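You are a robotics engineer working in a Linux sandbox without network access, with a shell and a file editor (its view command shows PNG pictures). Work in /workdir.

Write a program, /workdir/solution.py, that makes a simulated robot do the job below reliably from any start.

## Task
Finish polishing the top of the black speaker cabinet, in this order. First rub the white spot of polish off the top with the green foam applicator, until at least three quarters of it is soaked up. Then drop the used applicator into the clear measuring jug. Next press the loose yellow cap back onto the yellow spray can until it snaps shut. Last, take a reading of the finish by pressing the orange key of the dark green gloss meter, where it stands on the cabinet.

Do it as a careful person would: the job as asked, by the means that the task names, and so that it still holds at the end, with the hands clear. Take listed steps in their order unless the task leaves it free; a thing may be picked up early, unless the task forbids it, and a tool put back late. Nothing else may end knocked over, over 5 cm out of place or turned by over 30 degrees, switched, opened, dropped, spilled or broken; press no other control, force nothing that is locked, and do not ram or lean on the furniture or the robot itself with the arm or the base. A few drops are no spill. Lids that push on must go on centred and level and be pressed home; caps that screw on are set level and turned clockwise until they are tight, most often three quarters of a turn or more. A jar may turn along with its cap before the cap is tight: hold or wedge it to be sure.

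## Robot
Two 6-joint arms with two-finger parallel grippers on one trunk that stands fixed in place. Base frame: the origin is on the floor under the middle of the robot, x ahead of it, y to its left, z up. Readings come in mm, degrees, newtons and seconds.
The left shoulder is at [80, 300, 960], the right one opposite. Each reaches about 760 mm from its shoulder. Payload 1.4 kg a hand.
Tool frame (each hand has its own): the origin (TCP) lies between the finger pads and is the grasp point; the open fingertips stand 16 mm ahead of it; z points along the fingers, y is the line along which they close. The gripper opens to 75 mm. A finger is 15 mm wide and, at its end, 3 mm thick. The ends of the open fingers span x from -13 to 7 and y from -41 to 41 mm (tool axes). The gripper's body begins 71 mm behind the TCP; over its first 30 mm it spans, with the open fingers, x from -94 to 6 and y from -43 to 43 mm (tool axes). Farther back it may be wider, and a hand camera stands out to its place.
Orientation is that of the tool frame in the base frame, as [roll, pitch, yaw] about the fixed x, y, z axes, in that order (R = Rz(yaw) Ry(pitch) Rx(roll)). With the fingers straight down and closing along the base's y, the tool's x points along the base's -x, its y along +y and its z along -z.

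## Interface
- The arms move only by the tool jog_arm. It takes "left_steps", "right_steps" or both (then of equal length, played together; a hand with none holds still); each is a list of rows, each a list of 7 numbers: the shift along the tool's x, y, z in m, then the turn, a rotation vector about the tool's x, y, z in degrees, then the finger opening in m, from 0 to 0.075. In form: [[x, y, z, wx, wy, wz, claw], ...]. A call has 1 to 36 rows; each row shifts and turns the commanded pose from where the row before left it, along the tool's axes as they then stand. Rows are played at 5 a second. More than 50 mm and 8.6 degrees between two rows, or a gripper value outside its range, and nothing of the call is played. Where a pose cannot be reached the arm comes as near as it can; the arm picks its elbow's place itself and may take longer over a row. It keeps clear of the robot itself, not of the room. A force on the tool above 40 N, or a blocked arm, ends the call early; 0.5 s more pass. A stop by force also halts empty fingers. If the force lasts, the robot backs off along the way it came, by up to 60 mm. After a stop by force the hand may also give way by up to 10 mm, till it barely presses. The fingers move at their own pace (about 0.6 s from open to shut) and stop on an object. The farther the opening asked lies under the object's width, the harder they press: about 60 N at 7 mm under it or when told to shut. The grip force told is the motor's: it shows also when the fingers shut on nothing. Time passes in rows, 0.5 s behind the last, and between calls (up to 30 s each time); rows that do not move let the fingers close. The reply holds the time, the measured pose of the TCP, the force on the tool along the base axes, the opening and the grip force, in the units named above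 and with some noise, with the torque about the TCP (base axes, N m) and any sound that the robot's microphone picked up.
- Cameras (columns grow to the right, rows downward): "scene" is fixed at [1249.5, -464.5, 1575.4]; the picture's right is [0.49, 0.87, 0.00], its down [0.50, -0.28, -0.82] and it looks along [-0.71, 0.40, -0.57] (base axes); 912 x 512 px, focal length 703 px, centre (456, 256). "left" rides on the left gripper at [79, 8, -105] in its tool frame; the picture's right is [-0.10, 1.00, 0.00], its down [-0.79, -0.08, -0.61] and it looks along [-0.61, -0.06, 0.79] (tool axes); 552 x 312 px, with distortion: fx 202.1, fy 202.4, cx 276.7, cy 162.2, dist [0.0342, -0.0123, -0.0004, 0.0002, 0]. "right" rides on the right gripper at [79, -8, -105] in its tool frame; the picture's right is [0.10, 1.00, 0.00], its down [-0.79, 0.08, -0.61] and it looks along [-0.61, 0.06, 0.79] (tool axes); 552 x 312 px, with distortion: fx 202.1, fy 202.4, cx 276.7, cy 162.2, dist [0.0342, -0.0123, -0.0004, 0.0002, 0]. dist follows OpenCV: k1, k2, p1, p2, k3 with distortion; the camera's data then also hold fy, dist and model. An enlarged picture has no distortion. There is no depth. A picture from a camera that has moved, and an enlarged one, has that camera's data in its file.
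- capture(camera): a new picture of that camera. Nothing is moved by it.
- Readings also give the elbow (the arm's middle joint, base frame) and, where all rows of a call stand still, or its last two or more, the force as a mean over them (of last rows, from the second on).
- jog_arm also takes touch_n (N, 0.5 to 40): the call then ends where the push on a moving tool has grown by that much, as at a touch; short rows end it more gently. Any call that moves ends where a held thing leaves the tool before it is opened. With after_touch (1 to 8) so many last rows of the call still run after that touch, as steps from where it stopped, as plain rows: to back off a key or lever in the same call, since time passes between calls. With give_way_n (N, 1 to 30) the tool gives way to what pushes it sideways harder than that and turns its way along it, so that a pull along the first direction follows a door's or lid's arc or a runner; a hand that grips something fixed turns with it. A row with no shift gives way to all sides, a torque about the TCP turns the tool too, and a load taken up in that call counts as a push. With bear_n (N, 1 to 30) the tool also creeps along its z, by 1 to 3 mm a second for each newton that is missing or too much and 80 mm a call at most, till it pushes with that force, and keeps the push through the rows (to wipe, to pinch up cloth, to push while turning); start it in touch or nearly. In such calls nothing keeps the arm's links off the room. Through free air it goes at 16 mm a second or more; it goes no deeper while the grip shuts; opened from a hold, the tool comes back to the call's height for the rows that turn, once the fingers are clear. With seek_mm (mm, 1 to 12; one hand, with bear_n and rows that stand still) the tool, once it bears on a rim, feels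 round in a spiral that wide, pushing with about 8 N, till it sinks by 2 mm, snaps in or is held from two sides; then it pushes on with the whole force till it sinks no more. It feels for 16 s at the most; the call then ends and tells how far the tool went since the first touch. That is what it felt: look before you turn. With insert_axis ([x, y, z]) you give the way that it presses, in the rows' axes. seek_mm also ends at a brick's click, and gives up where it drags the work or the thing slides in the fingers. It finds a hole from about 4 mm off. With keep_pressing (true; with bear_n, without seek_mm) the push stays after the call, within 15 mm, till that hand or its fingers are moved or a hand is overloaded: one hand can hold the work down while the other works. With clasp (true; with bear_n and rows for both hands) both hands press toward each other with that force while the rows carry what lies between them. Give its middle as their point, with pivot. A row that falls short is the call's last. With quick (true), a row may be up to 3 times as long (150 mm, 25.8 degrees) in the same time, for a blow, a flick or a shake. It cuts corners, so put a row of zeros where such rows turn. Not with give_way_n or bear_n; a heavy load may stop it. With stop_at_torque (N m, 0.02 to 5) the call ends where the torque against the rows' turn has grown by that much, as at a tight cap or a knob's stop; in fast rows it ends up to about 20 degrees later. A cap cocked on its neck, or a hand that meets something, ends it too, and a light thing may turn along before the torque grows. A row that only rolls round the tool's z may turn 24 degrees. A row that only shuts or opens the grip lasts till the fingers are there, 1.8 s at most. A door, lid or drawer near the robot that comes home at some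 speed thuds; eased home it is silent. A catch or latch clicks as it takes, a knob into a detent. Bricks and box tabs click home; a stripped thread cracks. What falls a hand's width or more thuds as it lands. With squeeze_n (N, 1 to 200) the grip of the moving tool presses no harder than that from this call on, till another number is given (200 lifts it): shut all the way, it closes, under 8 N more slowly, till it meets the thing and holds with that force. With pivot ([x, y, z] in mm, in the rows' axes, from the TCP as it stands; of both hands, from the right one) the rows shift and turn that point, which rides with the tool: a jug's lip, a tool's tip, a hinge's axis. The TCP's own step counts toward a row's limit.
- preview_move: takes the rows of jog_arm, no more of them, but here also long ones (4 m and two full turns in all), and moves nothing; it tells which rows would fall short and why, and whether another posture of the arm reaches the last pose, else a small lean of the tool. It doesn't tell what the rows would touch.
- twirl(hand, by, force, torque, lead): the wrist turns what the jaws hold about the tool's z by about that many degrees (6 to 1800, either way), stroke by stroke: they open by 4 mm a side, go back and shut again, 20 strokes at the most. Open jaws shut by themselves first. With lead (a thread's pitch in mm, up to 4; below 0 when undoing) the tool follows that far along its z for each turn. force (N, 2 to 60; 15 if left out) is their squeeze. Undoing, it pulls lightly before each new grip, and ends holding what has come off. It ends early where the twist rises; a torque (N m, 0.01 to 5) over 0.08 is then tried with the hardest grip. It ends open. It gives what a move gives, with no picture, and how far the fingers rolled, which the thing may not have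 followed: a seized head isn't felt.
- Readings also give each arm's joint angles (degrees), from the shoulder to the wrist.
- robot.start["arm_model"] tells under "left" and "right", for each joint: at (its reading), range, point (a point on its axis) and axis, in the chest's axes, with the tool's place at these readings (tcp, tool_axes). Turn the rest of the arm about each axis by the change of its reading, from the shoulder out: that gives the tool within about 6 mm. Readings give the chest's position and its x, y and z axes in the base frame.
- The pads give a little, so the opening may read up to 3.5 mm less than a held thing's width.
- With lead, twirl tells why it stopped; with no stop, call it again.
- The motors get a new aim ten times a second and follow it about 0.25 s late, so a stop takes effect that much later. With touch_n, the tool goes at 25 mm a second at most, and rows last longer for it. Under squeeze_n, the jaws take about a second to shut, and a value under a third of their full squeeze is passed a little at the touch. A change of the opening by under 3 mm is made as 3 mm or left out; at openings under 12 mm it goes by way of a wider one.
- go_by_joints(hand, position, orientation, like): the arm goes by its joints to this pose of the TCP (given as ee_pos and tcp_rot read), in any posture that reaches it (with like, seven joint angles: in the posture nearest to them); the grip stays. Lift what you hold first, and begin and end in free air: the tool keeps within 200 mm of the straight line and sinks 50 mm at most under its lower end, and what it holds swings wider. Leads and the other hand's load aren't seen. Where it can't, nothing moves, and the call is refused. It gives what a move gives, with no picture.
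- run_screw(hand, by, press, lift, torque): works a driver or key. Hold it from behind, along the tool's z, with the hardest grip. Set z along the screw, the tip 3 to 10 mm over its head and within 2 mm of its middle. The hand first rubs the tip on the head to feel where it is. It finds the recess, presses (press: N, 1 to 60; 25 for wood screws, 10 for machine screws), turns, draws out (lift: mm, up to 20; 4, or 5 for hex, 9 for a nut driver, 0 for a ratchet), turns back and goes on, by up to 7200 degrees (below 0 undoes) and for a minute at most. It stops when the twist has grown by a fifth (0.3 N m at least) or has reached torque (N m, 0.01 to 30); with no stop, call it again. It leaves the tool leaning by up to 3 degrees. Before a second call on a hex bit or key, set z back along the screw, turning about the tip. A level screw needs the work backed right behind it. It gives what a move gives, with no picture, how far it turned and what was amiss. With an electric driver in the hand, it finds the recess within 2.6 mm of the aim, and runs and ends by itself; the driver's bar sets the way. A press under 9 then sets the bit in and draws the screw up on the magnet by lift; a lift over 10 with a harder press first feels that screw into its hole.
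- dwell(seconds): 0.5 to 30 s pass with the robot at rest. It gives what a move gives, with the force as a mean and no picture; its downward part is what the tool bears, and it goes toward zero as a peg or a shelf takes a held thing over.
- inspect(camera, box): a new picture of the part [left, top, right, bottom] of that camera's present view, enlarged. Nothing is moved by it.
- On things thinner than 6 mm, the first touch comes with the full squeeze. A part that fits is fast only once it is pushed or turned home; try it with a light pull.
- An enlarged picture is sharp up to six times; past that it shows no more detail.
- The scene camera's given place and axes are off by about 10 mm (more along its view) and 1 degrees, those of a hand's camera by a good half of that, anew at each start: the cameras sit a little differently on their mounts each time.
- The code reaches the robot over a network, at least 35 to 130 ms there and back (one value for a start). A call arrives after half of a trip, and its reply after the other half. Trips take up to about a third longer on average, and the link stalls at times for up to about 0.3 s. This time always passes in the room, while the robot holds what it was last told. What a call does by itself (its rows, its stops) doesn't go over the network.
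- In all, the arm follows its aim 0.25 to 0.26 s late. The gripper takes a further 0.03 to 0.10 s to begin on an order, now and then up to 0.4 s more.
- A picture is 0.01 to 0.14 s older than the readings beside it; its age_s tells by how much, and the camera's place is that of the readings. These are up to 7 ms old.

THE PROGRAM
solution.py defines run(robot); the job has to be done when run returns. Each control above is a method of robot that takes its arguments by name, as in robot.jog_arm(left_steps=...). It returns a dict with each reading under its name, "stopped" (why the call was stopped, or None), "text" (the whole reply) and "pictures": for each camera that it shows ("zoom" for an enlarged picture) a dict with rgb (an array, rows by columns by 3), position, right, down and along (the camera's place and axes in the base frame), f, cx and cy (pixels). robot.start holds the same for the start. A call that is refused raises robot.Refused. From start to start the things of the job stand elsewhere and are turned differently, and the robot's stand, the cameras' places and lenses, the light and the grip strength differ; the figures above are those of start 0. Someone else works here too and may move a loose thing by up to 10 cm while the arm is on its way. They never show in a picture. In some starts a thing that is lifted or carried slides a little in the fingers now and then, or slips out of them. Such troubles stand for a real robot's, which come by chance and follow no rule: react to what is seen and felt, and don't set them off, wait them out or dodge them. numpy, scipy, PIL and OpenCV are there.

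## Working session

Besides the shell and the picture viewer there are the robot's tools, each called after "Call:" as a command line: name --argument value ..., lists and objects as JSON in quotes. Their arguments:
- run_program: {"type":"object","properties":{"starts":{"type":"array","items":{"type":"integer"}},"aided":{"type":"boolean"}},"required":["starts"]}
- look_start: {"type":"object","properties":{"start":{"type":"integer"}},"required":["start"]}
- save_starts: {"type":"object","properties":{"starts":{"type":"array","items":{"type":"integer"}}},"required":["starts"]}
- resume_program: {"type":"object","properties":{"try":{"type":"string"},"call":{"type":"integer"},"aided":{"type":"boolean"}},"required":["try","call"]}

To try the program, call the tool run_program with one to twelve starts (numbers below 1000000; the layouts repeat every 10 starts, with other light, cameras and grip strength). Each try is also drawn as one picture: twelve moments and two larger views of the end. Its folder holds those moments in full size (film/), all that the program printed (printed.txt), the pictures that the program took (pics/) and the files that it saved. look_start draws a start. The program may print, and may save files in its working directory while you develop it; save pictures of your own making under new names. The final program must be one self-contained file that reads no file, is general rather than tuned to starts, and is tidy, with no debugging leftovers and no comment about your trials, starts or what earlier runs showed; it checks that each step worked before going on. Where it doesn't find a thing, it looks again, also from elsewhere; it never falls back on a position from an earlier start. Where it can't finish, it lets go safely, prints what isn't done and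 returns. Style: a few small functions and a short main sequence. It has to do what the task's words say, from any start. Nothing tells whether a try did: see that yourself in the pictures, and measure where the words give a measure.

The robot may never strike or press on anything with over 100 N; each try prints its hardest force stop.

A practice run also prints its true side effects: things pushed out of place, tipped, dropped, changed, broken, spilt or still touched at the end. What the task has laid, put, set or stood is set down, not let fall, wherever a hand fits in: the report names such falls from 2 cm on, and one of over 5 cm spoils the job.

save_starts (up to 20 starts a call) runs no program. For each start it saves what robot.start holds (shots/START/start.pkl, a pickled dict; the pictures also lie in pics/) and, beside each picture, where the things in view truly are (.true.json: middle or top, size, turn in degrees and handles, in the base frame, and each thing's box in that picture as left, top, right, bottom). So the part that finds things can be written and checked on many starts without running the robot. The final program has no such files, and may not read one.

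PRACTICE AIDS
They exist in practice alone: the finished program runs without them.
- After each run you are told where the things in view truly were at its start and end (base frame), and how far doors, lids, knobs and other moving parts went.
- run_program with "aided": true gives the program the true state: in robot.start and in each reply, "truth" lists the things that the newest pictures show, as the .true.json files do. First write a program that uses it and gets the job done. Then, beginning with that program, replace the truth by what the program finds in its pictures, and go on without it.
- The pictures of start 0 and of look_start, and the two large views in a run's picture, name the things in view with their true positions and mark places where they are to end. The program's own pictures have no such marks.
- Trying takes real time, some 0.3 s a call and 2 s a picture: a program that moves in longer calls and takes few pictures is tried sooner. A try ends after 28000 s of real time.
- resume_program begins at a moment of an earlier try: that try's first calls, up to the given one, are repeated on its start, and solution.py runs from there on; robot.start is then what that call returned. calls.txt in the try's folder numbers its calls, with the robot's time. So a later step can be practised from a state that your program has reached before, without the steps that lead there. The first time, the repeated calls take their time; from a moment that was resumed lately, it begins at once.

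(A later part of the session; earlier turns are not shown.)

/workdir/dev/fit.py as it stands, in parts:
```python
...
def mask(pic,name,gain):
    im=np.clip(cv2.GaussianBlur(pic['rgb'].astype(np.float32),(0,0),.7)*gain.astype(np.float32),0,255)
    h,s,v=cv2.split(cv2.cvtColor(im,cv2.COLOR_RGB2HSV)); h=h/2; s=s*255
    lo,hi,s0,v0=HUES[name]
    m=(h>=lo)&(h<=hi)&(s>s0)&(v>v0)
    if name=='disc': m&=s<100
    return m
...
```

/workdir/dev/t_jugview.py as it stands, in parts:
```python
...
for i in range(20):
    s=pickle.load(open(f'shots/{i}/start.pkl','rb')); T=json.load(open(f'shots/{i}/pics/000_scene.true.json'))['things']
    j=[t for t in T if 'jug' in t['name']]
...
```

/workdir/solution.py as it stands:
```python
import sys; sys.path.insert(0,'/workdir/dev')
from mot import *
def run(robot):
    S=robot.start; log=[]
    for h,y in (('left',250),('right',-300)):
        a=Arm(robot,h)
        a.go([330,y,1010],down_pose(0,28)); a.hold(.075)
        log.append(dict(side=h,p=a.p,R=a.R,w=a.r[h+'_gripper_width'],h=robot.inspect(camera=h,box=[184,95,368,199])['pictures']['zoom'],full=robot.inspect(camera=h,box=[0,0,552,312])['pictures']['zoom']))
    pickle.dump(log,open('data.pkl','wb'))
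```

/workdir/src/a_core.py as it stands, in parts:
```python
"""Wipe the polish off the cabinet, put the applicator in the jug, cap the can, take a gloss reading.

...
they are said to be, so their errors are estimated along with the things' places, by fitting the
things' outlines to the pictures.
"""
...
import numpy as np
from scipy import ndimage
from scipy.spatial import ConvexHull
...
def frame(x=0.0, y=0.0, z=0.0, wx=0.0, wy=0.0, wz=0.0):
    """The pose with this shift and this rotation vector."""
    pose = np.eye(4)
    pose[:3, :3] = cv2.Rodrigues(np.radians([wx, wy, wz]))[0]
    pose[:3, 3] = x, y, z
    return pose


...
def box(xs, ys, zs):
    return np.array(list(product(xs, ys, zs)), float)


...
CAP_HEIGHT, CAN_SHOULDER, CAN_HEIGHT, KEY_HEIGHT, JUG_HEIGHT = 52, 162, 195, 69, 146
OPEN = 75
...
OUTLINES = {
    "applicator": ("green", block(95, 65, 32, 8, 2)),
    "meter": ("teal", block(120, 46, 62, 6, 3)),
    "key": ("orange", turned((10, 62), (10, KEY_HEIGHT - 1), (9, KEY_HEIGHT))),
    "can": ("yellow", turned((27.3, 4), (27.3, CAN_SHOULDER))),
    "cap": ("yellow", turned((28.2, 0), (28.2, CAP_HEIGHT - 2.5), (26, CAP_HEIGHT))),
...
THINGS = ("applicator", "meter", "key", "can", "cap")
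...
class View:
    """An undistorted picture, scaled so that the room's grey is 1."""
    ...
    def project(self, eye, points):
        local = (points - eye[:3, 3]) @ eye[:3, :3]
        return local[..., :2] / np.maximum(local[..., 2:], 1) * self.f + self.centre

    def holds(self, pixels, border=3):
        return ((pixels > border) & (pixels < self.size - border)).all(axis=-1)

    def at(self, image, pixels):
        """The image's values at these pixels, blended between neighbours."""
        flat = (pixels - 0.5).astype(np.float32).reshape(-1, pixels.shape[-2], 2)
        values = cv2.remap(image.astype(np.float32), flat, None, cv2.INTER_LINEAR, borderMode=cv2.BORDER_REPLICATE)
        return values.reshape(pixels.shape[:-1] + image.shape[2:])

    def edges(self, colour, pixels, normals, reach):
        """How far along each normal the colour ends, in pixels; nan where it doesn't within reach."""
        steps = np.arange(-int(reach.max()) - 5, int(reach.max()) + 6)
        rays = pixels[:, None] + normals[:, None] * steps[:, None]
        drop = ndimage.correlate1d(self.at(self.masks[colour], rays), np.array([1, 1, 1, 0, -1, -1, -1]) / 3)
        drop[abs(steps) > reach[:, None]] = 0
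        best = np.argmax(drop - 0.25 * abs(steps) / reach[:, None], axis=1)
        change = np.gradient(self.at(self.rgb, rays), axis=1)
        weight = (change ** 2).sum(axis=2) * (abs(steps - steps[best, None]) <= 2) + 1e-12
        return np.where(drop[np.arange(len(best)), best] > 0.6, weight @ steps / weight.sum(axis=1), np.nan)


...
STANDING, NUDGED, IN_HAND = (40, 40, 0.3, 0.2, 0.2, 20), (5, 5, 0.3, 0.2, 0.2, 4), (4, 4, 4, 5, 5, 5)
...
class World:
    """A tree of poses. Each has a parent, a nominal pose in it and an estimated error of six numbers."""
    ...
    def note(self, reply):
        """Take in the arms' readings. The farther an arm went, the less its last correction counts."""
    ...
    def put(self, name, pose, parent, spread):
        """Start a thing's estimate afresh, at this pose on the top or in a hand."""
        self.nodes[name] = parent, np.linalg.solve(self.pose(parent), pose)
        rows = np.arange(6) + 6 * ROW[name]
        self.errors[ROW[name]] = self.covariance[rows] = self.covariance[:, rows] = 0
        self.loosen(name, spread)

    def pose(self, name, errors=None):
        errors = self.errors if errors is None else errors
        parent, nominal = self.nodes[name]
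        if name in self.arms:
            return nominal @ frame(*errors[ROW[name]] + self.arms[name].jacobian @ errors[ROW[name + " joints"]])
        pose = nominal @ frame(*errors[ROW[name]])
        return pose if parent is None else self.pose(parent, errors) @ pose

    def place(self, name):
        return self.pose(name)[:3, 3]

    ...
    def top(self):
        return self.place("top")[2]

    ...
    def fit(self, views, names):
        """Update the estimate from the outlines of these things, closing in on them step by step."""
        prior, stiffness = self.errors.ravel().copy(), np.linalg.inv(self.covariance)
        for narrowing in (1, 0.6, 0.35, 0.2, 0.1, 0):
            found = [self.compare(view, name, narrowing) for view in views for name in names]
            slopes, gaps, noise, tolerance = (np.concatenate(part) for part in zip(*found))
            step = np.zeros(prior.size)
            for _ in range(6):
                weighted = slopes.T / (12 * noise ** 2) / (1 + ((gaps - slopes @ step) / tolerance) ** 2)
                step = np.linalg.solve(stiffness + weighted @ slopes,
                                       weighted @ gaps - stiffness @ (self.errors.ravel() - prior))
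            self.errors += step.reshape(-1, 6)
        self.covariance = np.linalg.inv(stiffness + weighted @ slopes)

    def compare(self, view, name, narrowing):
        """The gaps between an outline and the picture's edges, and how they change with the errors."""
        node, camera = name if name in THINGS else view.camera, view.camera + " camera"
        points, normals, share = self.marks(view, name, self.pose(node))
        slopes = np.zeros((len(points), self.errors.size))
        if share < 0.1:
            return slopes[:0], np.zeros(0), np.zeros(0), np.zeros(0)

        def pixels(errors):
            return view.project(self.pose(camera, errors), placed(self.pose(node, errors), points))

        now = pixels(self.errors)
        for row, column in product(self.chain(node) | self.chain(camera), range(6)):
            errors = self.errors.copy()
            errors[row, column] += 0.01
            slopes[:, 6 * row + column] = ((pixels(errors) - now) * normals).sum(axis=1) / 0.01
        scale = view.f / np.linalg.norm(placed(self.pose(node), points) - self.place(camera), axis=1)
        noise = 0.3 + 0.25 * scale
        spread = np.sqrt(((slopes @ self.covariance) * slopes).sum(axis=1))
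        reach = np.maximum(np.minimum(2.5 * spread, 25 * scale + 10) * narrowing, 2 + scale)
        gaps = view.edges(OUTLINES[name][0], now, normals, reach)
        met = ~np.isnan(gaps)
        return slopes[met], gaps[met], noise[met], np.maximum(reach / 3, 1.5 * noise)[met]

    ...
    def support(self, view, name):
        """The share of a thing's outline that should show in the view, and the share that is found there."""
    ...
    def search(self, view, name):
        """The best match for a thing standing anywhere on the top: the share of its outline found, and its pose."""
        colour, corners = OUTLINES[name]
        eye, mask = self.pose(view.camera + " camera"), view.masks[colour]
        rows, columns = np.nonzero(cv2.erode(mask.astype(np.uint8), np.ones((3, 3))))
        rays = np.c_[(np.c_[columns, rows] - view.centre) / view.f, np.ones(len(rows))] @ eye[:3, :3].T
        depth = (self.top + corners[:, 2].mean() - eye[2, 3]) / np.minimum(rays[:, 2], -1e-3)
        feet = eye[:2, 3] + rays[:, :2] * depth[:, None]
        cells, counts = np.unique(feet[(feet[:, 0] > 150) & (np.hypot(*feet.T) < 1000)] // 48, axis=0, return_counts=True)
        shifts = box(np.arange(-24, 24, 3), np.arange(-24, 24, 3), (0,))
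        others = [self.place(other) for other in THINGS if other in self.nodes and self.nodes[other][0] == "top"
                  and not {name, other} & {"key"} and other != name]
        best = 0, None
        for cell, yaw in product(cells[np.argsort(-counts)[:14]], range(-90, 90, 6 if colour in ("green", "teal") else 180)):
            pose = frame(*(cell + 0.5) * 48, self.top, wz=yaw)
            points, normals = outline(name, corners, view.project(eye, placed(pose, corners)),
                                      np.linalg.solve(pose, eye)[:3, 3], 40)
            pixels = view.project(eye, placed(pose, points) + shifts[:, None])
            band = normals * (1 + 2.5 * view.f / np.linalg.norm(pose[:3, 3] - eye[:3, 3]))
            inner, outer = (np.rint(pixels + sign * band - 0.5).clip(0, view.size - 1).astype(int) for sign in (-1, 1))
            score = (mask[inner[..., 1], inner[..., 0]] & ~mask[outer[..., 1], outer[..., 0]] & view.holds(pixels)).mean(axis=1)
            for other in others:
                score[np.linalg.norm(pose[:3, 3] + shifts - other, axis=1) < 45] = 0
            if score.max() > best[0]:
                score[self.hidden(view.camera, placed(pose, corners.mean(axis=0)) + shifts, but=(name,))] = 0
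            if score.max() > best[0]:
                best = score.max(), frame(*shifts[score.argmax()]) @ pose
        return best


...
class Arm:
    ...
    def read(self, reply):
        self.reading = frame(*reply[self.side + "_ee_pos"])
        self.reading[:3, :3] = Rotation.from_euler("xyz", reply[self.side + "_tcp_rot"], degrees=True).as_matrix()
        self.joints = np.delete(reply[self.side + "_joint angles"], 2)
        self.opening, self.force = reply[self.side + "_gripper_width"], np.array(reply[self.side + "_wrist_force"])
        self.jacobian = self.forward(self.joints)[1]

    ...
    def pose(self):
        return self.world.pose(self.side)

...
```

View /workdir/dev/a.png

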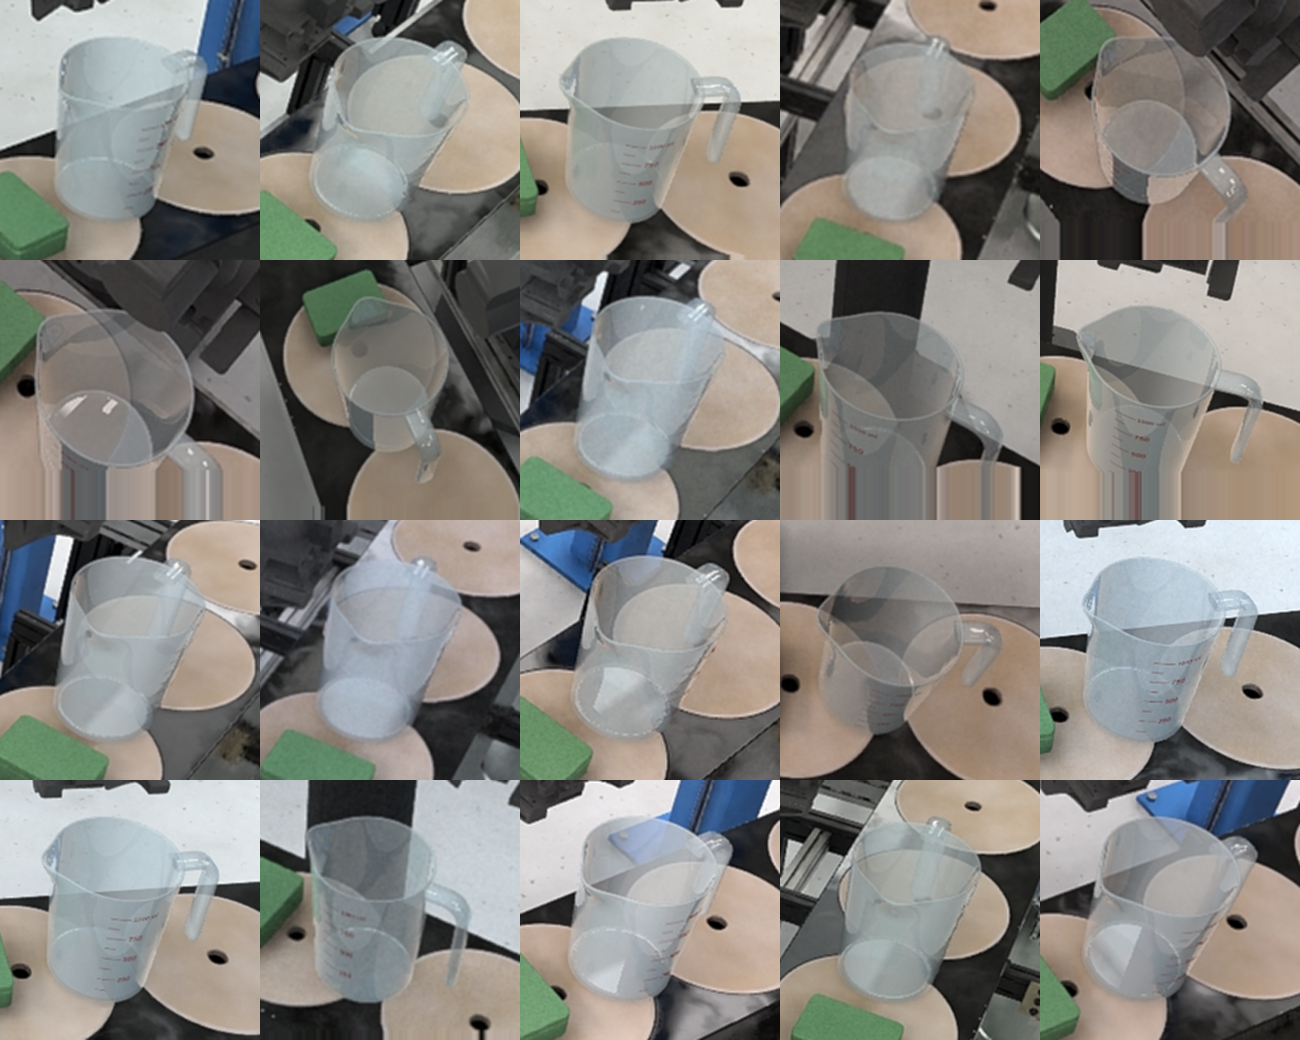

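```bash
cd /workdir; cat > src/b_find.py <<'E'


# ---------------------------------------------------------------- finding the jug and the spot

def plan(world, view, grid, height, but=()):
    """The view as a map of the level plane at this height over the top, and where that map is valid."""
    points = np.dstack([grid, np.full(grid.shape[:2], world.top + height)])
    pixels = view.project(world.pose(view.camera + " camera"), points)
    hidden = world.hidden(view.camera, points[::4, ::4].reshape(-1, 3), but).reshape(points[::4, ::4].shape[:2])
    hidden = cv2.resize(hidden.astype(np.float32), grid.shape[1::-1]) > 0
    return view.at(view.rgb, pixels), view.holds(pixels) & ~hidden


def map_grid(middle, half, pitch):
    xs, ys = (np.arange(m - h, m + h, pitch) for m, h in zip(middle, half))
    return np.dstack(np.meshgrid(xs, ys, indexing="ij"))


def ring_match(rgb, valid, radius):
    """For each pixel, how well the edges around it follow a circle of this radius."""
    slope = cv2.Sobel(rgb, -1, 1, 0) / 8 + 1j * cv2.Sobel(rgb, -1, 0, 1) / 8
    grain, energy = (ndimage.gaussian_filter(part.sum(axis=2), 0.7) for part in (slope ** 2, abs(slope) ** 2))
    span = np.arange(-int(radius) - 4, int(radius) + 5)
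    offset = span + 1j * span[:, None]
    ring = np.exp(-(abs(offset) - radius) ** 2 / 2)
    kernel = ring / ring.sum() * np.exp(-2j * np.angle(offset))
    return signal.fftconvolve(valid * grain / (energy + 0.012 ** 2), kernel, mode="same").real


def search_jug(world, views):
    """The clear jug shows as two rings, its rim over its foot: how well they match, and its pose."""
    grid = map_grid((550, 100), (300, 600), 1.5)
    score = sum(weight * ring_match(*plan(world, view, grid, height), radius / 1.5)
                for view in views for radius, height, weight in ((59, JUG_HEIGHT - 1, 0.65), (47.5, 3, 0.35)))
    return score, grid
E
sed -i 's/^from scipy import ndimage/from scipy import ndimage, signal/' src/a_core.py
cat > dev/lib.py <<'E'
import sys,pickle,json,time,glob
src=''.join(open(f).read() for f in sorted(glob.glob('/workdir/src/*.py')))
exec(compile(src,'solution','exec'))
np.set_printoptions(precision=1,suppress=True,linewidth=200)
NM=dict(applicator='foam',meter='gloss',key='key',can='can',cap='lid',jug='jug')
class R: pass
E
cat > dev/t_jug.py <<'E'
from lib import *
ims=[]
for i in range(20):
    r=R(); r.start=pickle.load(open(f'shots/{i}/start.pkl','rb')); T=json.load(open(f'shots/{i}/pics/000_scene.true.json'))['things']
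    w=World(r); v=View('scene',r.start['pictures']['scene'],w.grey['scene']); t0=time.time(); out=[]
    for n in THINGS:
        s,p=w.search(v,n)
        if s>.4: w.put(n,p,'top',STANDING)
    w.fit([v],[n for n in THINGS if n in w.nodes]); t2=time.time()
    sc,g=search_jug(w,[v]); k=np.unravel_index(sc.argmax(),sc.shape); 
    far=np.linalg.norm(g-g[k],axis=2)>20
    tj=np.array([t for t in T if 'jug' in t['name']][0]['centre'][:2])-[0,15]
    tf=np.array([t for t in T if 'foam' in t['name']][0]['centre'][:2])
    print(i,g[k]-tj,'foam',w.place('applicator')[:2]-tf,round(sc.max(),2),round(sc[far].max(),2),round(time.time()-t2,1))
E
python3 dev/t_jug.py
```

```text
0 [-3.5 27. ] foam [-5.6 27. ] 0.56 0.39 0.5
1 [-8.  2.] foam [-9.8  3.1] 0.52 0.36 0.5
2 [-3.5 -4.5] foam [-1.6 -3.2] 0.66 0.29 0.5
3 [14.  0.] foam [12.6 -0.8] 0.55 0.37 0.5
4 [ 4. -5.] foam [ 4.6 -7.2] 0.63 0.43 0.6
5 [13. 10.] foam [13.7  9.8] 0.58 0.36 0.5
6 [-21. -12.] foam [-24.8 -12.9] 0.67 0.39 0.5
7 [-14.   5.] foam [-16.6   4.2] 0.42 0.37 0.6
8 [-13.  -5.] foam [-18.5  -8.6] 0.51 0.27 0.4
9 [  8.5 -11. ] foam [ 10.5 -12.6] 0.63 0.31 0.4
10 [-6.5  0. ] foam [-9.8  0.3] 0.54 0.36 0.6
11 [ 4. -1.] foam [ 3.  -0.1] 0.54 0.34 0.4
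12 [  1.  -19.5] foam [ -0.3 -18.3] 0.64 0.36 0.5
13 [ -1.  -10.5] foam [ -4.3 -10.8] 0.7 0.36 0.5
14 [2.5 8.5] foam [ 3.2 10. ] 0.66 0.27 0.4
15 [  2.5 -11. ] foam [  6.2 -10. ] 0.67 0.28 0.3
16 [18. -6.] foam [17.4 -6.9] 0.66 0.26 0.4
17 [-5.  2.] foam [-4.2  3.4] 0.64 0.36 0.4
18 [-19.    8.5] foam [-17.6   7.9] 0.53 0.33 0.6
19 [23.5 10. ] foam [20.6 11.8] 0.68 0.31 0.4
```

```bash
cd /workdir; python3 - <<'E'
import re
s=open('src/a_core.py').read()
s=s.replace('''    def edges(self, colour, pixels, normals, reach):''','''    def match(self, colour, pixels, band):
        """The share of an outline's points that have the colour on their inner side only."""
        inner, outer = (np.rint(pixels + sign * band - 0.5).clip(0, self.size - 1).astype(int) for sign in (-1, 1))
        inner, outer = (self.masks[colour][side[..., 1], side[..., 0]] for side in (inner, outer))
        return (inner & ~outer & self.holds(pixels)).mean(axis=-1)

    def shifted(self, colour, pixels, normals, reach):
        """How far along each normal an outline lies when shifted as a whole; nan if it matches nowhere."""
        span = np.linspace(-reach, reach, 31)
        shifts = box(span, span, (0,))[:, :2]
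        score = self.match(colour, pixels + shifts[:, None], normals * (1.5 + reach / 15))
        best = np.argmax(score - 0.15 * np.linalg.norm(shifts, axis=1) / reach)
        return normals @ shifts[best] + (0 if score[best] > 0.4 else np.nan)

    def edges(self, colour, pixels, normals, reach):''')
s=s.replace('''        for narrowing in (1, 0.6, 0.35, 0.2, 0.1, 0):''','''        for narrowing in (1, 0.4, 0.25, 0.15, 0.07, 0):''')
s=s.replace('''        reach = np.maximum(np.minimum(2.5 * spread, 25 * scale + 10) * narrowing, 2 + scale)
        gaps = view.edges(OUTLINES[name][0], now, normals, reach)
''','''        reach = np.maximum(np.minimum(3 * spread, 40 * scale + 15) * narrowing, 2 + scale)
        if narrowing == 1:
            gaps = view.shifted(OUTLINES[name][0], now, normals, reach.max())
        else:
            gaps = view.edges(OUTLINES[name][0], now, normals, reach)
''')
s=s.replace('''            inner, outer = (np.rint(pixels + sign * band - 0.5).clip(0, view.size - 1).astype(int) for sign in (-1, 1))
            score = (mask[inner[..., 1], inner[..., 0]] & ~mask[outer[..., 1], outer[..., 0]] & view.holds(pixels)).mean(axis=1)
''','''            score = view.match(colour, pixels, band)
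''')
s=s.replace('''        if share < 0.1:
            return slopes[:0], np.zeros(0), np.zeros(0), np.zeros(0)
''','''        if share < 0.1 or name not in THINGS and (view.camera == "scene" or self.arms[node].opening < OPEN - 1):
            return slopes[:0], np.zeros(0), np.zeros(0), np.zeros(0)
''') if False else s
open('src/a_core.py','w').write(s)
E
python3 - <<'E'
import pickle
d=pickle.load(open('/workdir/runs/003_start0/data.pkl','rb'))
for k,v in d.items(): print(k,type(v),len(v))
h=d['hand'][0] if 'hand' in d else None
print({k:type(v) for k,v in h.items()} if isinstance(h,dict) else type(h))
E
cat runs/003_start0/solution.py
```

```text
truth <class 'list'> 10
scene <class 'list'> 5
log <class 'list'> 18
model <class 'dict'> 2
<class 'NoneType'>
import sys; sys.path.insert(0,'/workdir/dev')
from mot import *
def run(robot):
    S=robot.start; log=[]
    F=np.array(thing(S,'foam')['centre']); M=np.array(thing(S,'gloss')['centre']); C=np.array(thing(S,'can')['centre']); L=np.array(thing(S,'lid')['centre'])
    J=np.array(thing(S,'jug')['centre'])
    sc=[S['pictures']['scene']]+[zoom(robot,'scene',P,s) for P,s in ((C,260),((L+M)/2,200),(F,160),(J,240))]
    def snap(a):
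        a.show()
        pic=robot.inspect(camera=a.side,box=[0,0,552,312])['pictures']['zoom']
        log.append(dict(side=a.side,pic=pic,r={k:v for k,v in a.r.items() if k not in('pictures',)}))
    l,r=Arm(robot,'left'),Arm(robot,'right')
    snap(l); snap(r)
    l.go(l.p+[0,0,100],down_pose(0,20)); snap(l)
    l.go(np.r_[F[:2]+[-100,-20],980],down_pose(0,10)); snap(l)
    l.go(np.r_[F[:2]+[-90,-20],900],down_pose(0,20)); snap(l)
    l.go(F+[-70,-20,90],down_pose(0,40)); snap(l)
    l.go(F+[-40,-20,50],down_pose(0,40)); snap(l)
    l.go(F+[-60,-100,90],down_pose(-25,40)); snap(l)
    l.go(F+[-20,-130,50],down_pose(-25,40)); snap(l)
    l.go(F+[-60,-80,220],down_pose(-10,30)); snap(l)
    l.go(J+[-30,0,180],down_pose(0,30)); snap(l)
    l.go([400,300,1000],down_pose(0,20))
    r.go([380,-300,1000],down_pose(0,20)); snap(r)
    r.go(np.r_[C[:2]+[-50,0],1040],down_pose(10,20)); snap(r)
    r.go(np.r_[C[:2]+[-30,0],1030],down_pose(10,35)); snap(r)
    r.go(np.r_[C[:2],1000],down_pose(10,35)); snap(r)
    r.go(np.r_[C[:2],1000],down_pose(40,35)); snap(r)
    r.go(np.r_[L[:2]+[-60,-90],1020],down_pose(40,35)); snap(r)
    r.go(np.r_[L[:2]+[-50,-90],880],down_pose(45,35)); snap(r)
    pickle.dump(dict(truth=S['truth'],scene=sc,log=log,model=S['arm_model']),open('data.pkl','wb'))
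```

```bash
cd /workdir; cat > src/b_find.py <<'E'


# ---------------------------------------------------------------- finding things

def map_grid(middle, half, pitch):
    xs, ys = (np.arange(m - h, m + h, pitch) for m, h in zip(middle, half))
    return np.dstack(np.meshgrid(xs, ys, indexing="ij"))


WORK_AREA = map_grid((550, 100), (300, 600), 1.5)


def level_map(world, view, grid, height):
    """The view as a map of the level plane at this height over the top, and where that map is valid."""
    points = np.dstack([grid, np.full(grid.shape[:2], world.top + height)])
    pixels, coarse = view.project(world.pose(view.camera + " camera"), points), points[::4, ::4]
    hidden = world.hidden(view.camera, coarse.reshape(-1, 3)).reshape(coarse.shape[:2])
    hidden = cv2.resize(hidden.astype(np.float32), grid.shape[1::-1]) > 0
    return view.at(view.rgb, pixels), view.holds(pixels) & ~hidden


def ring_match(rgb, valid, radius):
    """For each pixel, how well the edges around it follow a circle of this radius."""
    slope = cv2.Sobel(rgb, -1, 1, 0) / 8 + 1j * cv2.Sobel(rgb, -1, 0, 1) / 8
    grain, energy = (ndimage.gaussian_filter(part.sum(axis=2), 0.7) for part in (slope ** 2, abs(slope) ** 2))
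    span = np.arange(-int(radius) - 4, int(radius) + 5)
    offset = span + 1j * span[:, None]
    ring = np.exp(-(abs(offset) - radius) ** 2 / 2)
    kernel = ring / ring.sum() * np.exp(-2j * np.angle(offset))
    return signal.fftconvolve(valid * grain / (energy + 0.012 ** 2), kernel, mode="same").real


def locate_jug(world, views):
    """The clear jug shows as two rings, its rim over its foot. Says whether it was seen."""
    scores = [sum(weight * ring_match(*level_map(world, view, WORK_AREA, height), radius / 1.5)
                  for radius, height, weight in ((59, JUG_HEIGHT - 1, 0.65), (47.5, 3, 0.35))) for view in views]
    score = sum(ndimage.gaussian_filter(ndimage.maximum_filter(score, 3), 1) for score in scores)
    best = np.unravel_index(score.argmax(), score.shape)
    seen = max(score[best] for score in scores) > 0.33
    if seen:
        world.put("jug", frame(*WORK_AREA[best], world.top), "top", NUDGED)
    return seen


def white_on_top(world, views, grid):
    """The least whiteness of each place on the top. Glare shifts with the viewpoint, polish doesn't."""
    maps = [level_map(world, view, grid, 0.5) for view in views]
    return np.fmin.reduce([np.where(valid, rgb.min(axis=2), np.nan) for rgb, valid in maps])


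def locate_spot(world, views):
    """The places that the white spot covers, or None."""
    white = white_on_top(world, views, WORK_AREA)
    labels, count = ndimage.label(ndimage.binary_opening(white > 0.55, iterations=2))
    best, most = None, 0.4
    for label in np.flatnonzero(abs(np.bincount(labels.ravel()) * 1.5 ** 2 - 2000) < 1650):
        spot = labels == label
        away = ndimage.distance_transform_edt(~spot)
        contrast = np.median(white[spot]) - np.percentile(np.nan_to_num(white[(away > 3) & (away < 7)], nan=0.4), 85)
        if contrast > most and np.ptp(WORK_AREA[spot], axis=0).max() < 80:
            best, most = WORK_AREA[spot], contrast
    return best


def matches(world, views, name):
    """For each view that should show a thing, the share of that part of its outline which is found."""
    supports = [world.support(view, name) for view in views if name in world.nodes]
    return [found / share for share, found in supports if share > 0.25]


def locate(world, views):
    """Update all estimates, searching for whatever isn't where it was. Returns the things seen."""
    known = [name for name in THINGS if name in world.nodes]
    before = world.errors.copy(), world.covariance.copy()
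    world.fit(views, known)
    lost = [name for name in THINGS if name not in known
            or world.nodes[name][0] == "top" and min(matches(world, views, name), default=1) < 0.45]
    if lost:
        world.errors, world.covariance = before
        world.fit(views, [name for name in known if name not in lost])
        for name in lost:
            score, pose = max((world.search(view, name) for view in views), key=lambda found: found[0])
            if score > 0.42:
                world.put(name, pose, "top", STANDING)
        world.fit(views, [name for name in lost if name in world.nodes])
    return {name for name in THINGS if max(matches(world, views, name), default=0) > 0.55}
E
python3 - <<'E'
s=open('/workdir/src/a_core.py').read()
s=s.replace('''            found = [self.compare(view, name, narrowing) for view in views for name in names]
            slopes, gaps, noise, tolerance = (np.concatenate(part) for part in zip(*found))
''','''            found = [self.compare(view, name, narrowing) for view in views for name in names]
            if not found:
                return
            slopes, gaps, noise, tolerance = (np.concatenate(part) for part in zip(*found))
''')
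open('/workdir/src/a_core.py','w').write(s)
E
cat > dev/t_hand.py <<'E'
from lib import *
import copy
for st in (0,1,2,4):
    d=pickle.load(open(f'runs/003_start{st}/data.pkl','rb'))
    r=R(); r.start=pickle.load(open(f'shots/{st}/start.pkl','rb')); T=d['truth']
    w=World(r); v=View('scene',d['scene'][0],w.grey['scene'])
    print(st,locate(w,[v]),locate_jug(w,[v]))
    base=w.errors.copy(),w.covariance.copy(),dict(w.nodes)
    for i,e in enumerate(d['log']):
        w.errors,w.covariance,w.nodes=base[0].copy(),base[1].copy(),dict(base[2])
        w.note(e['r']); h=View(e['side'],e['pic'],w.grey[e['side']]); t0=time.time()
        w.fit([v,h],THINGS); t1=time.time()
        sp=locate_spot(w,[v,h]); j=locate_jug(w,[v,h]); tj=np.array([t for t in T if 'jug' in t['name']][0]['centre'][:2])-[0,15]
        tm=np.array([t for t in T if 'gloss' in t['name']][0]['centre'][:2])
        print('  ',i,e['side'][0],' '.join('%.1f/%.1f'%w.support(h,n)[::-1] for n in THINGS),'meter',w.place('meter')[:2]-tm,'jug',j,w.place('jug')[:2]-tj,'spot',None if sp is None else (sp.mean(0)-w.place('meter')[:2],len(sp)),round(t1-t0,1),round(time.time()-t1,1))
E
python3 dev/t_hand.py | sed 's/array//' | cut -c1-150
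```

```text
0 {'key', 'can', 'cap', 'meter', 'applicator'} True
   0 l 0.2/0.2 0.6/0.8 1.0/1.0 0.0/0.0 0.2/0.3 meter [-3.9  5.7] jug True [1. 6.] spot (([-109.7,  797.2]), 722) 0.3 1.0
   1 r 0.8/0.8 0.4/0.4 0.0/0.0 0.2/0.2 0.7/0.7 meter [-2.8  4.9] jug True [-0.5  6. ] spot (([-113.7,  798.1]), 723) 0.3 1.0
   2 l 1.0/1.0 0.7/1.0 1.0/1.0 0.1/0.1 0.6/0.6 meter [-5.5  1.7] jug True [-5.  3.] spot (([-116. ,  799.6]), 737) 0.3 1.0
   3 l 1.0/1.0 0.7/1.0 1.0/1.0 0.6/0.8 0.9/0.9 meter [-5.6  3.4] jug True [-3.5  1.5] spot (([-114.2,  798.4]), 735) 0.4 1.3
   4 l 1.0/1.0 0.7/1.0 0.6/1.0 0.1/0.2 0.6/0.6 meter [-7.1  2.5] jug True [-3.5 -1.5] spot (([-112.1,  795.9]), 762) 0.3 1.2
   5 l 1.0/1.0 0.4/0.7 0.9/1.0 0.0/0.0 0.4/0.4 meter [-5.2  3.3] jug True [-0.5  3. ] spot (([-115.1,  799.1]), 730) 0.3 1.2
   6 l 1.0/1.0 0.3/0.6 1.0/1.0 0.0/0.0 0.2/0.3 meter [-3.3  4.4] jug True [1. 6.] spot (([-115.3,  800.6]), 683) 0.3 1.0
   7 l 0.6/0.6 0.6/0.8 0.0/0.0 0.2/0.5 0.2/0.2 meter [-6.3  3.6] jug True [-3.5  4.5] spot (([-115. ,  799.3]), 727) 0.3 0.9
   8 l 0.2/0.2 0.6/0.8 0.0/0.0 0.2/0.8 0.2/0.2 meter [-5.6  3.9] jug True [-3.5  4.5] spot (([-114.6,  799.1]), 719) 0.3 1.0
   9 l 0.5/0.5 0.7/1.0 1.0/1.0 0.7/0.9 0.9/0.9 meter [-4.4  4.6] jug True [-2.  3.] spot (([-112.2,  798.2]), 727) 0.3 1.0
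   10 l 0.5/0.7 0.3/0.3 0.5/0.5 0.0/0.0 0.0/0.0 meter [-8.7  5.7] jug True [-5.  3.] spot (([-111.3,  796.3]), 729) 0.3 1.0
   11 r 1.0/1.0 0.6/0.8 1.0/1.0 0.8/1.0 0.7/0.7 meter [-3.9  1.7] jug True [ 2.5 -3. ] spot (([-111. ,  793.3]), 754) 0.4 1.1
   12 r 1.0/1.0 1.0/1.0 1.0/1.0 0.7/0.9 0.5/0.5 meter [-4.2  2.1] jug True [1. 0.] spot (([-112.7,  795.9]), 756) 0.6 1.4
   13 r 1.0/1.0 0.5/0.5 1.0/1.0 0.5/0.6 0.3/0.3 meter [-5.6  0.9] jug True [-0.5  1.5] spot (([-114.3,  796.5]), 765) 0.3 1.0
   14 r 1.0/1.0 0.3/0.3 1.0/1.0 0.3/0.3 0.2/0.2 meter [-4.2  0.7] jug True [2.5 0. ] spot (([-111.1,  794. ]), 760) 0.3 1.0
   15 r 1.0/1.0 0.2/0.2 0.0/0.0 0.5/0.6 0.3/0.3 meter [1.2 5.1] jug True [5.5 6. ] spot (([  2.2, 109.8]), 578) 0.3 1.0
   16 r 0.9/0.9 0.3/0.5 0.6/0.6 0.5/0.6 0.7/0.7 meter [0.6 6.5] jug True [5.5 6. ] spot (([  2.8, 109.6]), 586) 0.3 0.9
   17 r 0.0/0.0 0.2/0.3 1.0/1.0 0.6/0.8 1.0/1.0 meter [2.4 9. ] jug True [7. 9.] spot (([  2.8, 109.9]), 589) 0.3 1.3
1 {'key', 'can', 'cap', 'meter', 'applicator'} True
   0 l 0.5/0.5 0.7/1.0 0.7/1.0 0.0/0.0 0.4/0.5 meter [ 3.  -0.7] jug True [ 2.5 -1. ] spot (([  0.6, 110.7]), 558) 0.3 1.2
   1 r 0.3/0.3 0.2/0.3 0.0/0.0 0.7/0.8 0.0/0.0 meter [-0.6 -2.2] jug True [-3.5 -2.5] spot (([ -0.1, 109.9]), 579) 0.3 1.0
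   2 l 1.0/1.0 0.7/1.0 1.0/1.0 0.2/0.2 0.6/0.7 meter [ 4.1 -2. ] jug True [ 2.5 -2.5] spot (([  0.9, 110. ]), 580) 0.3 1.0
   3 l 1.0/1.0 0.7/1.0 1.0/1.0 0.4/0.5 0.9/1.0 meter [ 4.2 -3.3] jug True [ 4.  -5.5] spot (([  0.9, 109.6]), 580) 0.3 1.0
   4 l 1.0/1.0 0.7/1.0 0.6/1.0 0.0/0.0 0.5/0.7 meter [ 5.5 -0.8] jug True [ 4. -4.] spot (([  0.9, 110. ]), 571) 0.5 1.5
   5 l 1.0/1.0 0.4/0.8 0.8/1.0 0.0/0.0 0.3/0.5 meter [ 8.7 -0.4] jug True [10. -1.] spot (([  1. , 110.6]), 565) 0.6 1.1
   6 l 1.0/1.0 0.3/0.6 0.9/1.0 0.0/0.0 0.1/0.2 meter [10.2  1.3] jug True [13.   3.5] spot (([  1.2, 110.9]), 558) 0.3 1.1
   7 l 0.7/0.7 0.7/0.9 0.0/0.0 0.3/1.0 0.3/0.5 meter [ 8.4 -1.2] jug True [ 8.5 -2.5] spot (([  0.9, 110.3]), 573) 0.3 1.1
   8 l 0.3/0.3 0.7/0.9 0.0/0.0 0.3/0.8 0.3/0.4 meter [ 9.3 -1.8] jug True [ 8.5 -1. ] spot (([  0.7, 110.8]), 564) 0.3 1.0
   9 l 0.6/0.6 0.7/1.0 1.0/1.0 0.6/0.7 0.8/1.0 meter [ 7.4 -1.8] jug True [ 7. -4.] spot (([  1.4, 109.6]), 583) 0.4 1.1
   10 l 0.4/0.4 0.1/0.1 0.0/0.0 0.0/0.0 0.0/0.0 meter [-1.9 -0.5] jug True [-3.5 -1. ] spot (([  0.1, 110.1]), 566) 0.3 1.1
   11 r 0.7/0.7 0.3/0.5 0.0/0.0 0.8/1.0 0.9/0.9 meter [ 1.6 -0.6] jug True [-0.5 -1. ] spot (([  0.2, 109.6]), 575) 0.3 1.2
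   12 r 1.0/1.0 0.8/0.9 1.0/1.0 0.7/0.8 0.6/0.6 meter [-0.7 -5.6] jug True [-2. -7.] spot (([ -0.1, 109.3]), 572) 0.4 1.2
   13 r 1.0/1.0 0.5/0.5 1.0/1.0 0.5/0.6 0.5/0.6 meter [ 1.3 -5.7] jug True [-0.5 -8.5] spot (([ -0. , 109.5]), 568) 0.7 1.5
   14 r 1.0/1.0 0.3/0.4 1.0/1.0 0.2/0.3 0.4/0.4 meter [ 1.7 -5.7] jug True [-0.5 -8.5] spot (([ -0.4, 109.6]), 568) 0.3 1.6
   15 r 1.0/1.0 0.2/0.3 0.0/0.0 0.5/0.6 0.5/0.5 meter [ 2.  -2.7] jug True [-2.  -2.5] spot (([-285.5,  531.7]), 330) 0.5 1.3
   16 r 0.9/0.9 0.5/0.6 1.0/1.0 0.5/0.6 0.8/0.8 meter [-1.  -1.8] jug True [-3.5  0.5] spot (([ -0. , 109.7]), 579) 0.6 1.5
   17 r 0.5/0.5 0.4/0.6 0.8/0.8 0.9/1.0 1.0/1.0 meter [ 1.7 -1.3] jug True [-2. -1.] spot (([ -0. , 109.8]), 581) 0.6 1.6
2 {'key', 'can', 'cap', 'meter', 'applicator'} True
   0 l 0.4/0.4 0.5/0.6 1.0/1.0 0.0/0.0 0.1/0.1 meter [ 6.1 -1.8] jug True [ 4.  -1.5] spot (([  1.1, 110.3]), 567) 0.3 1.0
   1 r 0.6/0.6 0.3/0.3 0.0/0.0 0.2/0.2 0.8/0.8 meter [-9.9 -3.8] jug True [-11.   -4.5] spot (([  1. , 109.9]), 577) 0.3 1.4
   2 l 1.0/1.0 0.6/0.9 1.0/1.0 0.0/0.0 0.6/0.6 meter [ 4.8 -1.5] jug True [-0.5 -1.5] spot (([  0.9, 110. ]), 579) 0.3 0.9
   3 l 1.0/1.0 0.7/1.0 1.0/1.0 0.2/0.6 0.8/0.9 meter [ 1.7 -4.4] jug True [-2.  -4.5] spot (([  1. , 109.9]), 581) 0.3 1.0
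   4 l 1.0/1.0 0.7/1.0 0.3/1.0 0.0/0.2 0.5/0.6 meter [ 2.  -2.7] jug True [-3.5 -4.5] spot (([  0.6, 109.8]), 579) 0.4 1.2
   5 l 1.0/1.0 0.4/0.7 0.2/1.0 0.0/0.0 0.3/0.4 meter [ 2.2 -1.7] jug True [-0.5 -3. ] spot (([  0.7, 110.1]), 576) 0.4 1.0
   6 l 1.0/1.0 0.3/0.6 0.7/1.0 0.0/0.0 0.0/0.2 meter [ 2.2 -0.6] jug True [-0.5 -1.5] spot (([  0.7, 110.8]), 552) 0.3 1.0
   7 l 0.6/0.6 0.4/0.8 0.0/0.0 0.3/0.9 0.1/0.2 meter [-8.  -4.9] jug True [-14.   -4.5] spot (([  2.3, 108.5]), 473) 0.3 1.2
   8 l 0.1/0.2 0.7/0.8 0.0/0.0 0.4/0.8 0.0/0.0 meter [-11.4 -18.7] jug True [-23. -18.] spot (([  0.7, 113.9]), 383) 0.5 1.1
   9 l 0.6/0.6 0.7/1.0 1.0/1.0 0.7/1.0 0.8/0.9 meter [ 1.  -2.8] jug True [-2. -3.] spot (([  1. , 109.9]), 582) 0.4 1.1
   10 l 0.6/0.6 0.2/0.2 0.0/0.0 0.0/0.0 0.0/0.0 meter [ 0.2 -3.2] jug True [-5.  -4.5] spot (([  0.2, 110.4]), 554) 0.3 1.2
   11 r 1.0/1.0 0.4/0.6 0.0/0.0 0.6/0.8 1.0/1.0 meter [-6.  -4.4] jug True [-6.5 -4.5] spot (([  0.8, 109.9]), 584) 0.6 1.3
   12 r 1.0/1.0 0.8/0.9 1.0/1.0 0.7/1.0 0.6/0.6 meter [-8.3 -5.9] jug True [-8.  -7.5] spot (([  0.9, 109.8]), 566) 0.6 1.1
   13 r 1.0/1.0 0.6/0.7 1.0/1.0 0.5/0.6 0.5/0.6 meter [-10.4  -7.1] jug True [-11.  -9.] spot (([  0.7, 109.6]), 565) 0.3 1.5
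   14 r 1.0/1.0 0.3/0.4 0.8/1.0 0.5/0.6 0.5/0.6 meter [-10.7  -7.5] jug True [-11.   -7.5] spot (([  0.9, 109.7]), 571) 0.3 1.5
   15 r 1.0/1.0 0.2/0.3 0.0/0.0 0.5/0.6 0.6/0.6 meter [-6.6 -8.3] jug True [-11.   -7.5] spot (([  0.5, 109.9]), 583) 0.5 1.5
   16 r 0.8/0.8 0.5/0.6 0.5/1.0 0.6/0.7 0.9/0.9 meter [-7.9 -9. ] jug True [-9.5 -9. ] spot (([-139.5,  204.1]), 888) 0.4 1.1
   17 r 0.3/0.3 0.3/0.4 0.0/0.0 0.8/0.8 1.0/1.0 meter [-9.1 -7.6] jug True [-11.   -7.5] spot (([  0.7, 110. ]), 582) 0.3 1.4
4 {'key', 'can', 'cap', 'meter', 'applicator'} True
   0 l 0.2/0.2 0.6/0.9 1.0/1.0 0.0/0.0 0.4/0.4 meter [ 2.1 -5.5] jug True [-0.5 -2. ] spot (([  0.1, 111.4]), 593) 0.6 1.5
   1 r 0.5/0.5 0.4/0.5 0.0/0.0 0.0/0.0 0.3/0.3 meter [-6.2  1.9] jug True [-3.5  4. ] spot (([  1.4, 110.7]), 592) 0.3 1.1
   2 l 0.9/0.9 0.7/1.0 1.0/1.0 0.2/0.2 0.6/0.6 meter [ 2.4 -5.9] jug True [-5.  -3.5] spot (([ -0.4, 111.1]), 590) 0.4 1.0
   3 l 1.0/1.0 0.7/1.0 1.0/1.0 0.5/0.7 0.9/0.9 meter [ 0.5 -5.6] jug True [-5. -5.] spot (([ -0.3, 111. ]), 590) 0.4 1.3
   4 l 1.0/1.0 0.7/1.0 0.4/1.0 0.1/0.1 0.6/0.6 meter [ 0.  -3.9] jug True [-5.  -3.5] spot (([ -0.2, 110.8]), 599) 0.4 1.6
   5 l 1.0/1.0 0.4/0.7 0.4/1.0 0.0/0.0 0.4/0.4 meter [-0.6 -5.2] jug True [-3.5 -2. ] spot (([ -0.1, 111.3]), 588) 0.6 1.4
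   6 l 1.0/1.0 0.3/0.5 0.9/1.0 0.0/0.0 0.1/0.2 meter [-0.4 -8.5] jug True [-2.  -3.5] spot (([  0.1, 112.2]), 588) 0.3 1.2
   7 l 0.6/0.6 0.7/0.8 0.0/0.0 0.2/0.4 0.1/0.1 meter [-0.5 -4.9] jug True [-3.5 -2. ] spot (([ -0.2, 111.3]), 588) 0.4 1.3
   8 l 0.1/0.2 0.6/0.8 0.0/0.0 0.3/0.5 0.0/0.1 meter [ -9.3 -24.8] jug True [-14. -17.] spot (([  2.6, 119.9]), 570) 0.6 1.7
   9 l 0.6/0.6 0.7/1.0 1.0/1.0 0.8/0.9 0.9/0.9 meter [ 1.  -0.6] jug True [-3.5  1. ] spot (([ -0.3, 110.9]), 584) 0.4 1.1
   10 l 0.5/0.5 0.2/0.2 0.0/0.0 0.0/0.0 0.0/0.0 meter [ 4.4 -9. ] jug True [-2. -5.] spot (([ -0.3, 111.8]), 588) 0.3 1.2
   11 r 1.0/1.0 0.5/0.7 0.1/0.3 0.4/0.6 0.8/0.8 meter [-0.1  3. ] jug True [1.  5.5] spot (([  0.9, 110.5]), 584) 0.5 1.2
   12 r 1.0/1.0 0.8/0.9 1.0/1.0 0.6/1.0 0.6/0.6 meter [-4.4  2.4] jug True [-5.   5.5] spot (([  0.6, 111. ]), 585) 0.6 1.4
   13 r 1.0/1.0 0.6/0.6 1.0/1.0 0.5/0.7 0.5/0.5 meter [-5.3  1.2] jug True [-5.   2.5] spot (([  0.7, 110.5]), 570) 0.4 1.1
   14 r 1.0/1.0 0.4/0.5 1.0/1.0 0.5/0.6 0.6/0.6 meter [-5.9  0.1] jug True [-6.5  2.5] spot (([  0.5, 110.5]), 567) 0.3 1.7
   15 r 1.0/1.0 0.2/0.3 0.0/0.0 0.5/0.6 0.7/0.7 meter [-4.6 -1.1] jug True [-3.5  4. ] spot (([  1.1, 111. ]), 600) 0.4 1.1
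   16 r 0.7/0.7 0.3/0.6 1.0/1.0 0.6/0.7 1.0/1.0 meter [-6.9 -2.9] jug True [-5.  1.] spot (([  1.1, 111.3]), 589) 0.3 1.2
   17 r 0.0/0.0 0.2/0.2 0.1/0.1 0.4/0.6 1.0/1.0 meter [-4.6 -6.1] jug True [-5. -2.] spot (([  0.6, 111.3]), 591) 0.5 1.8
```

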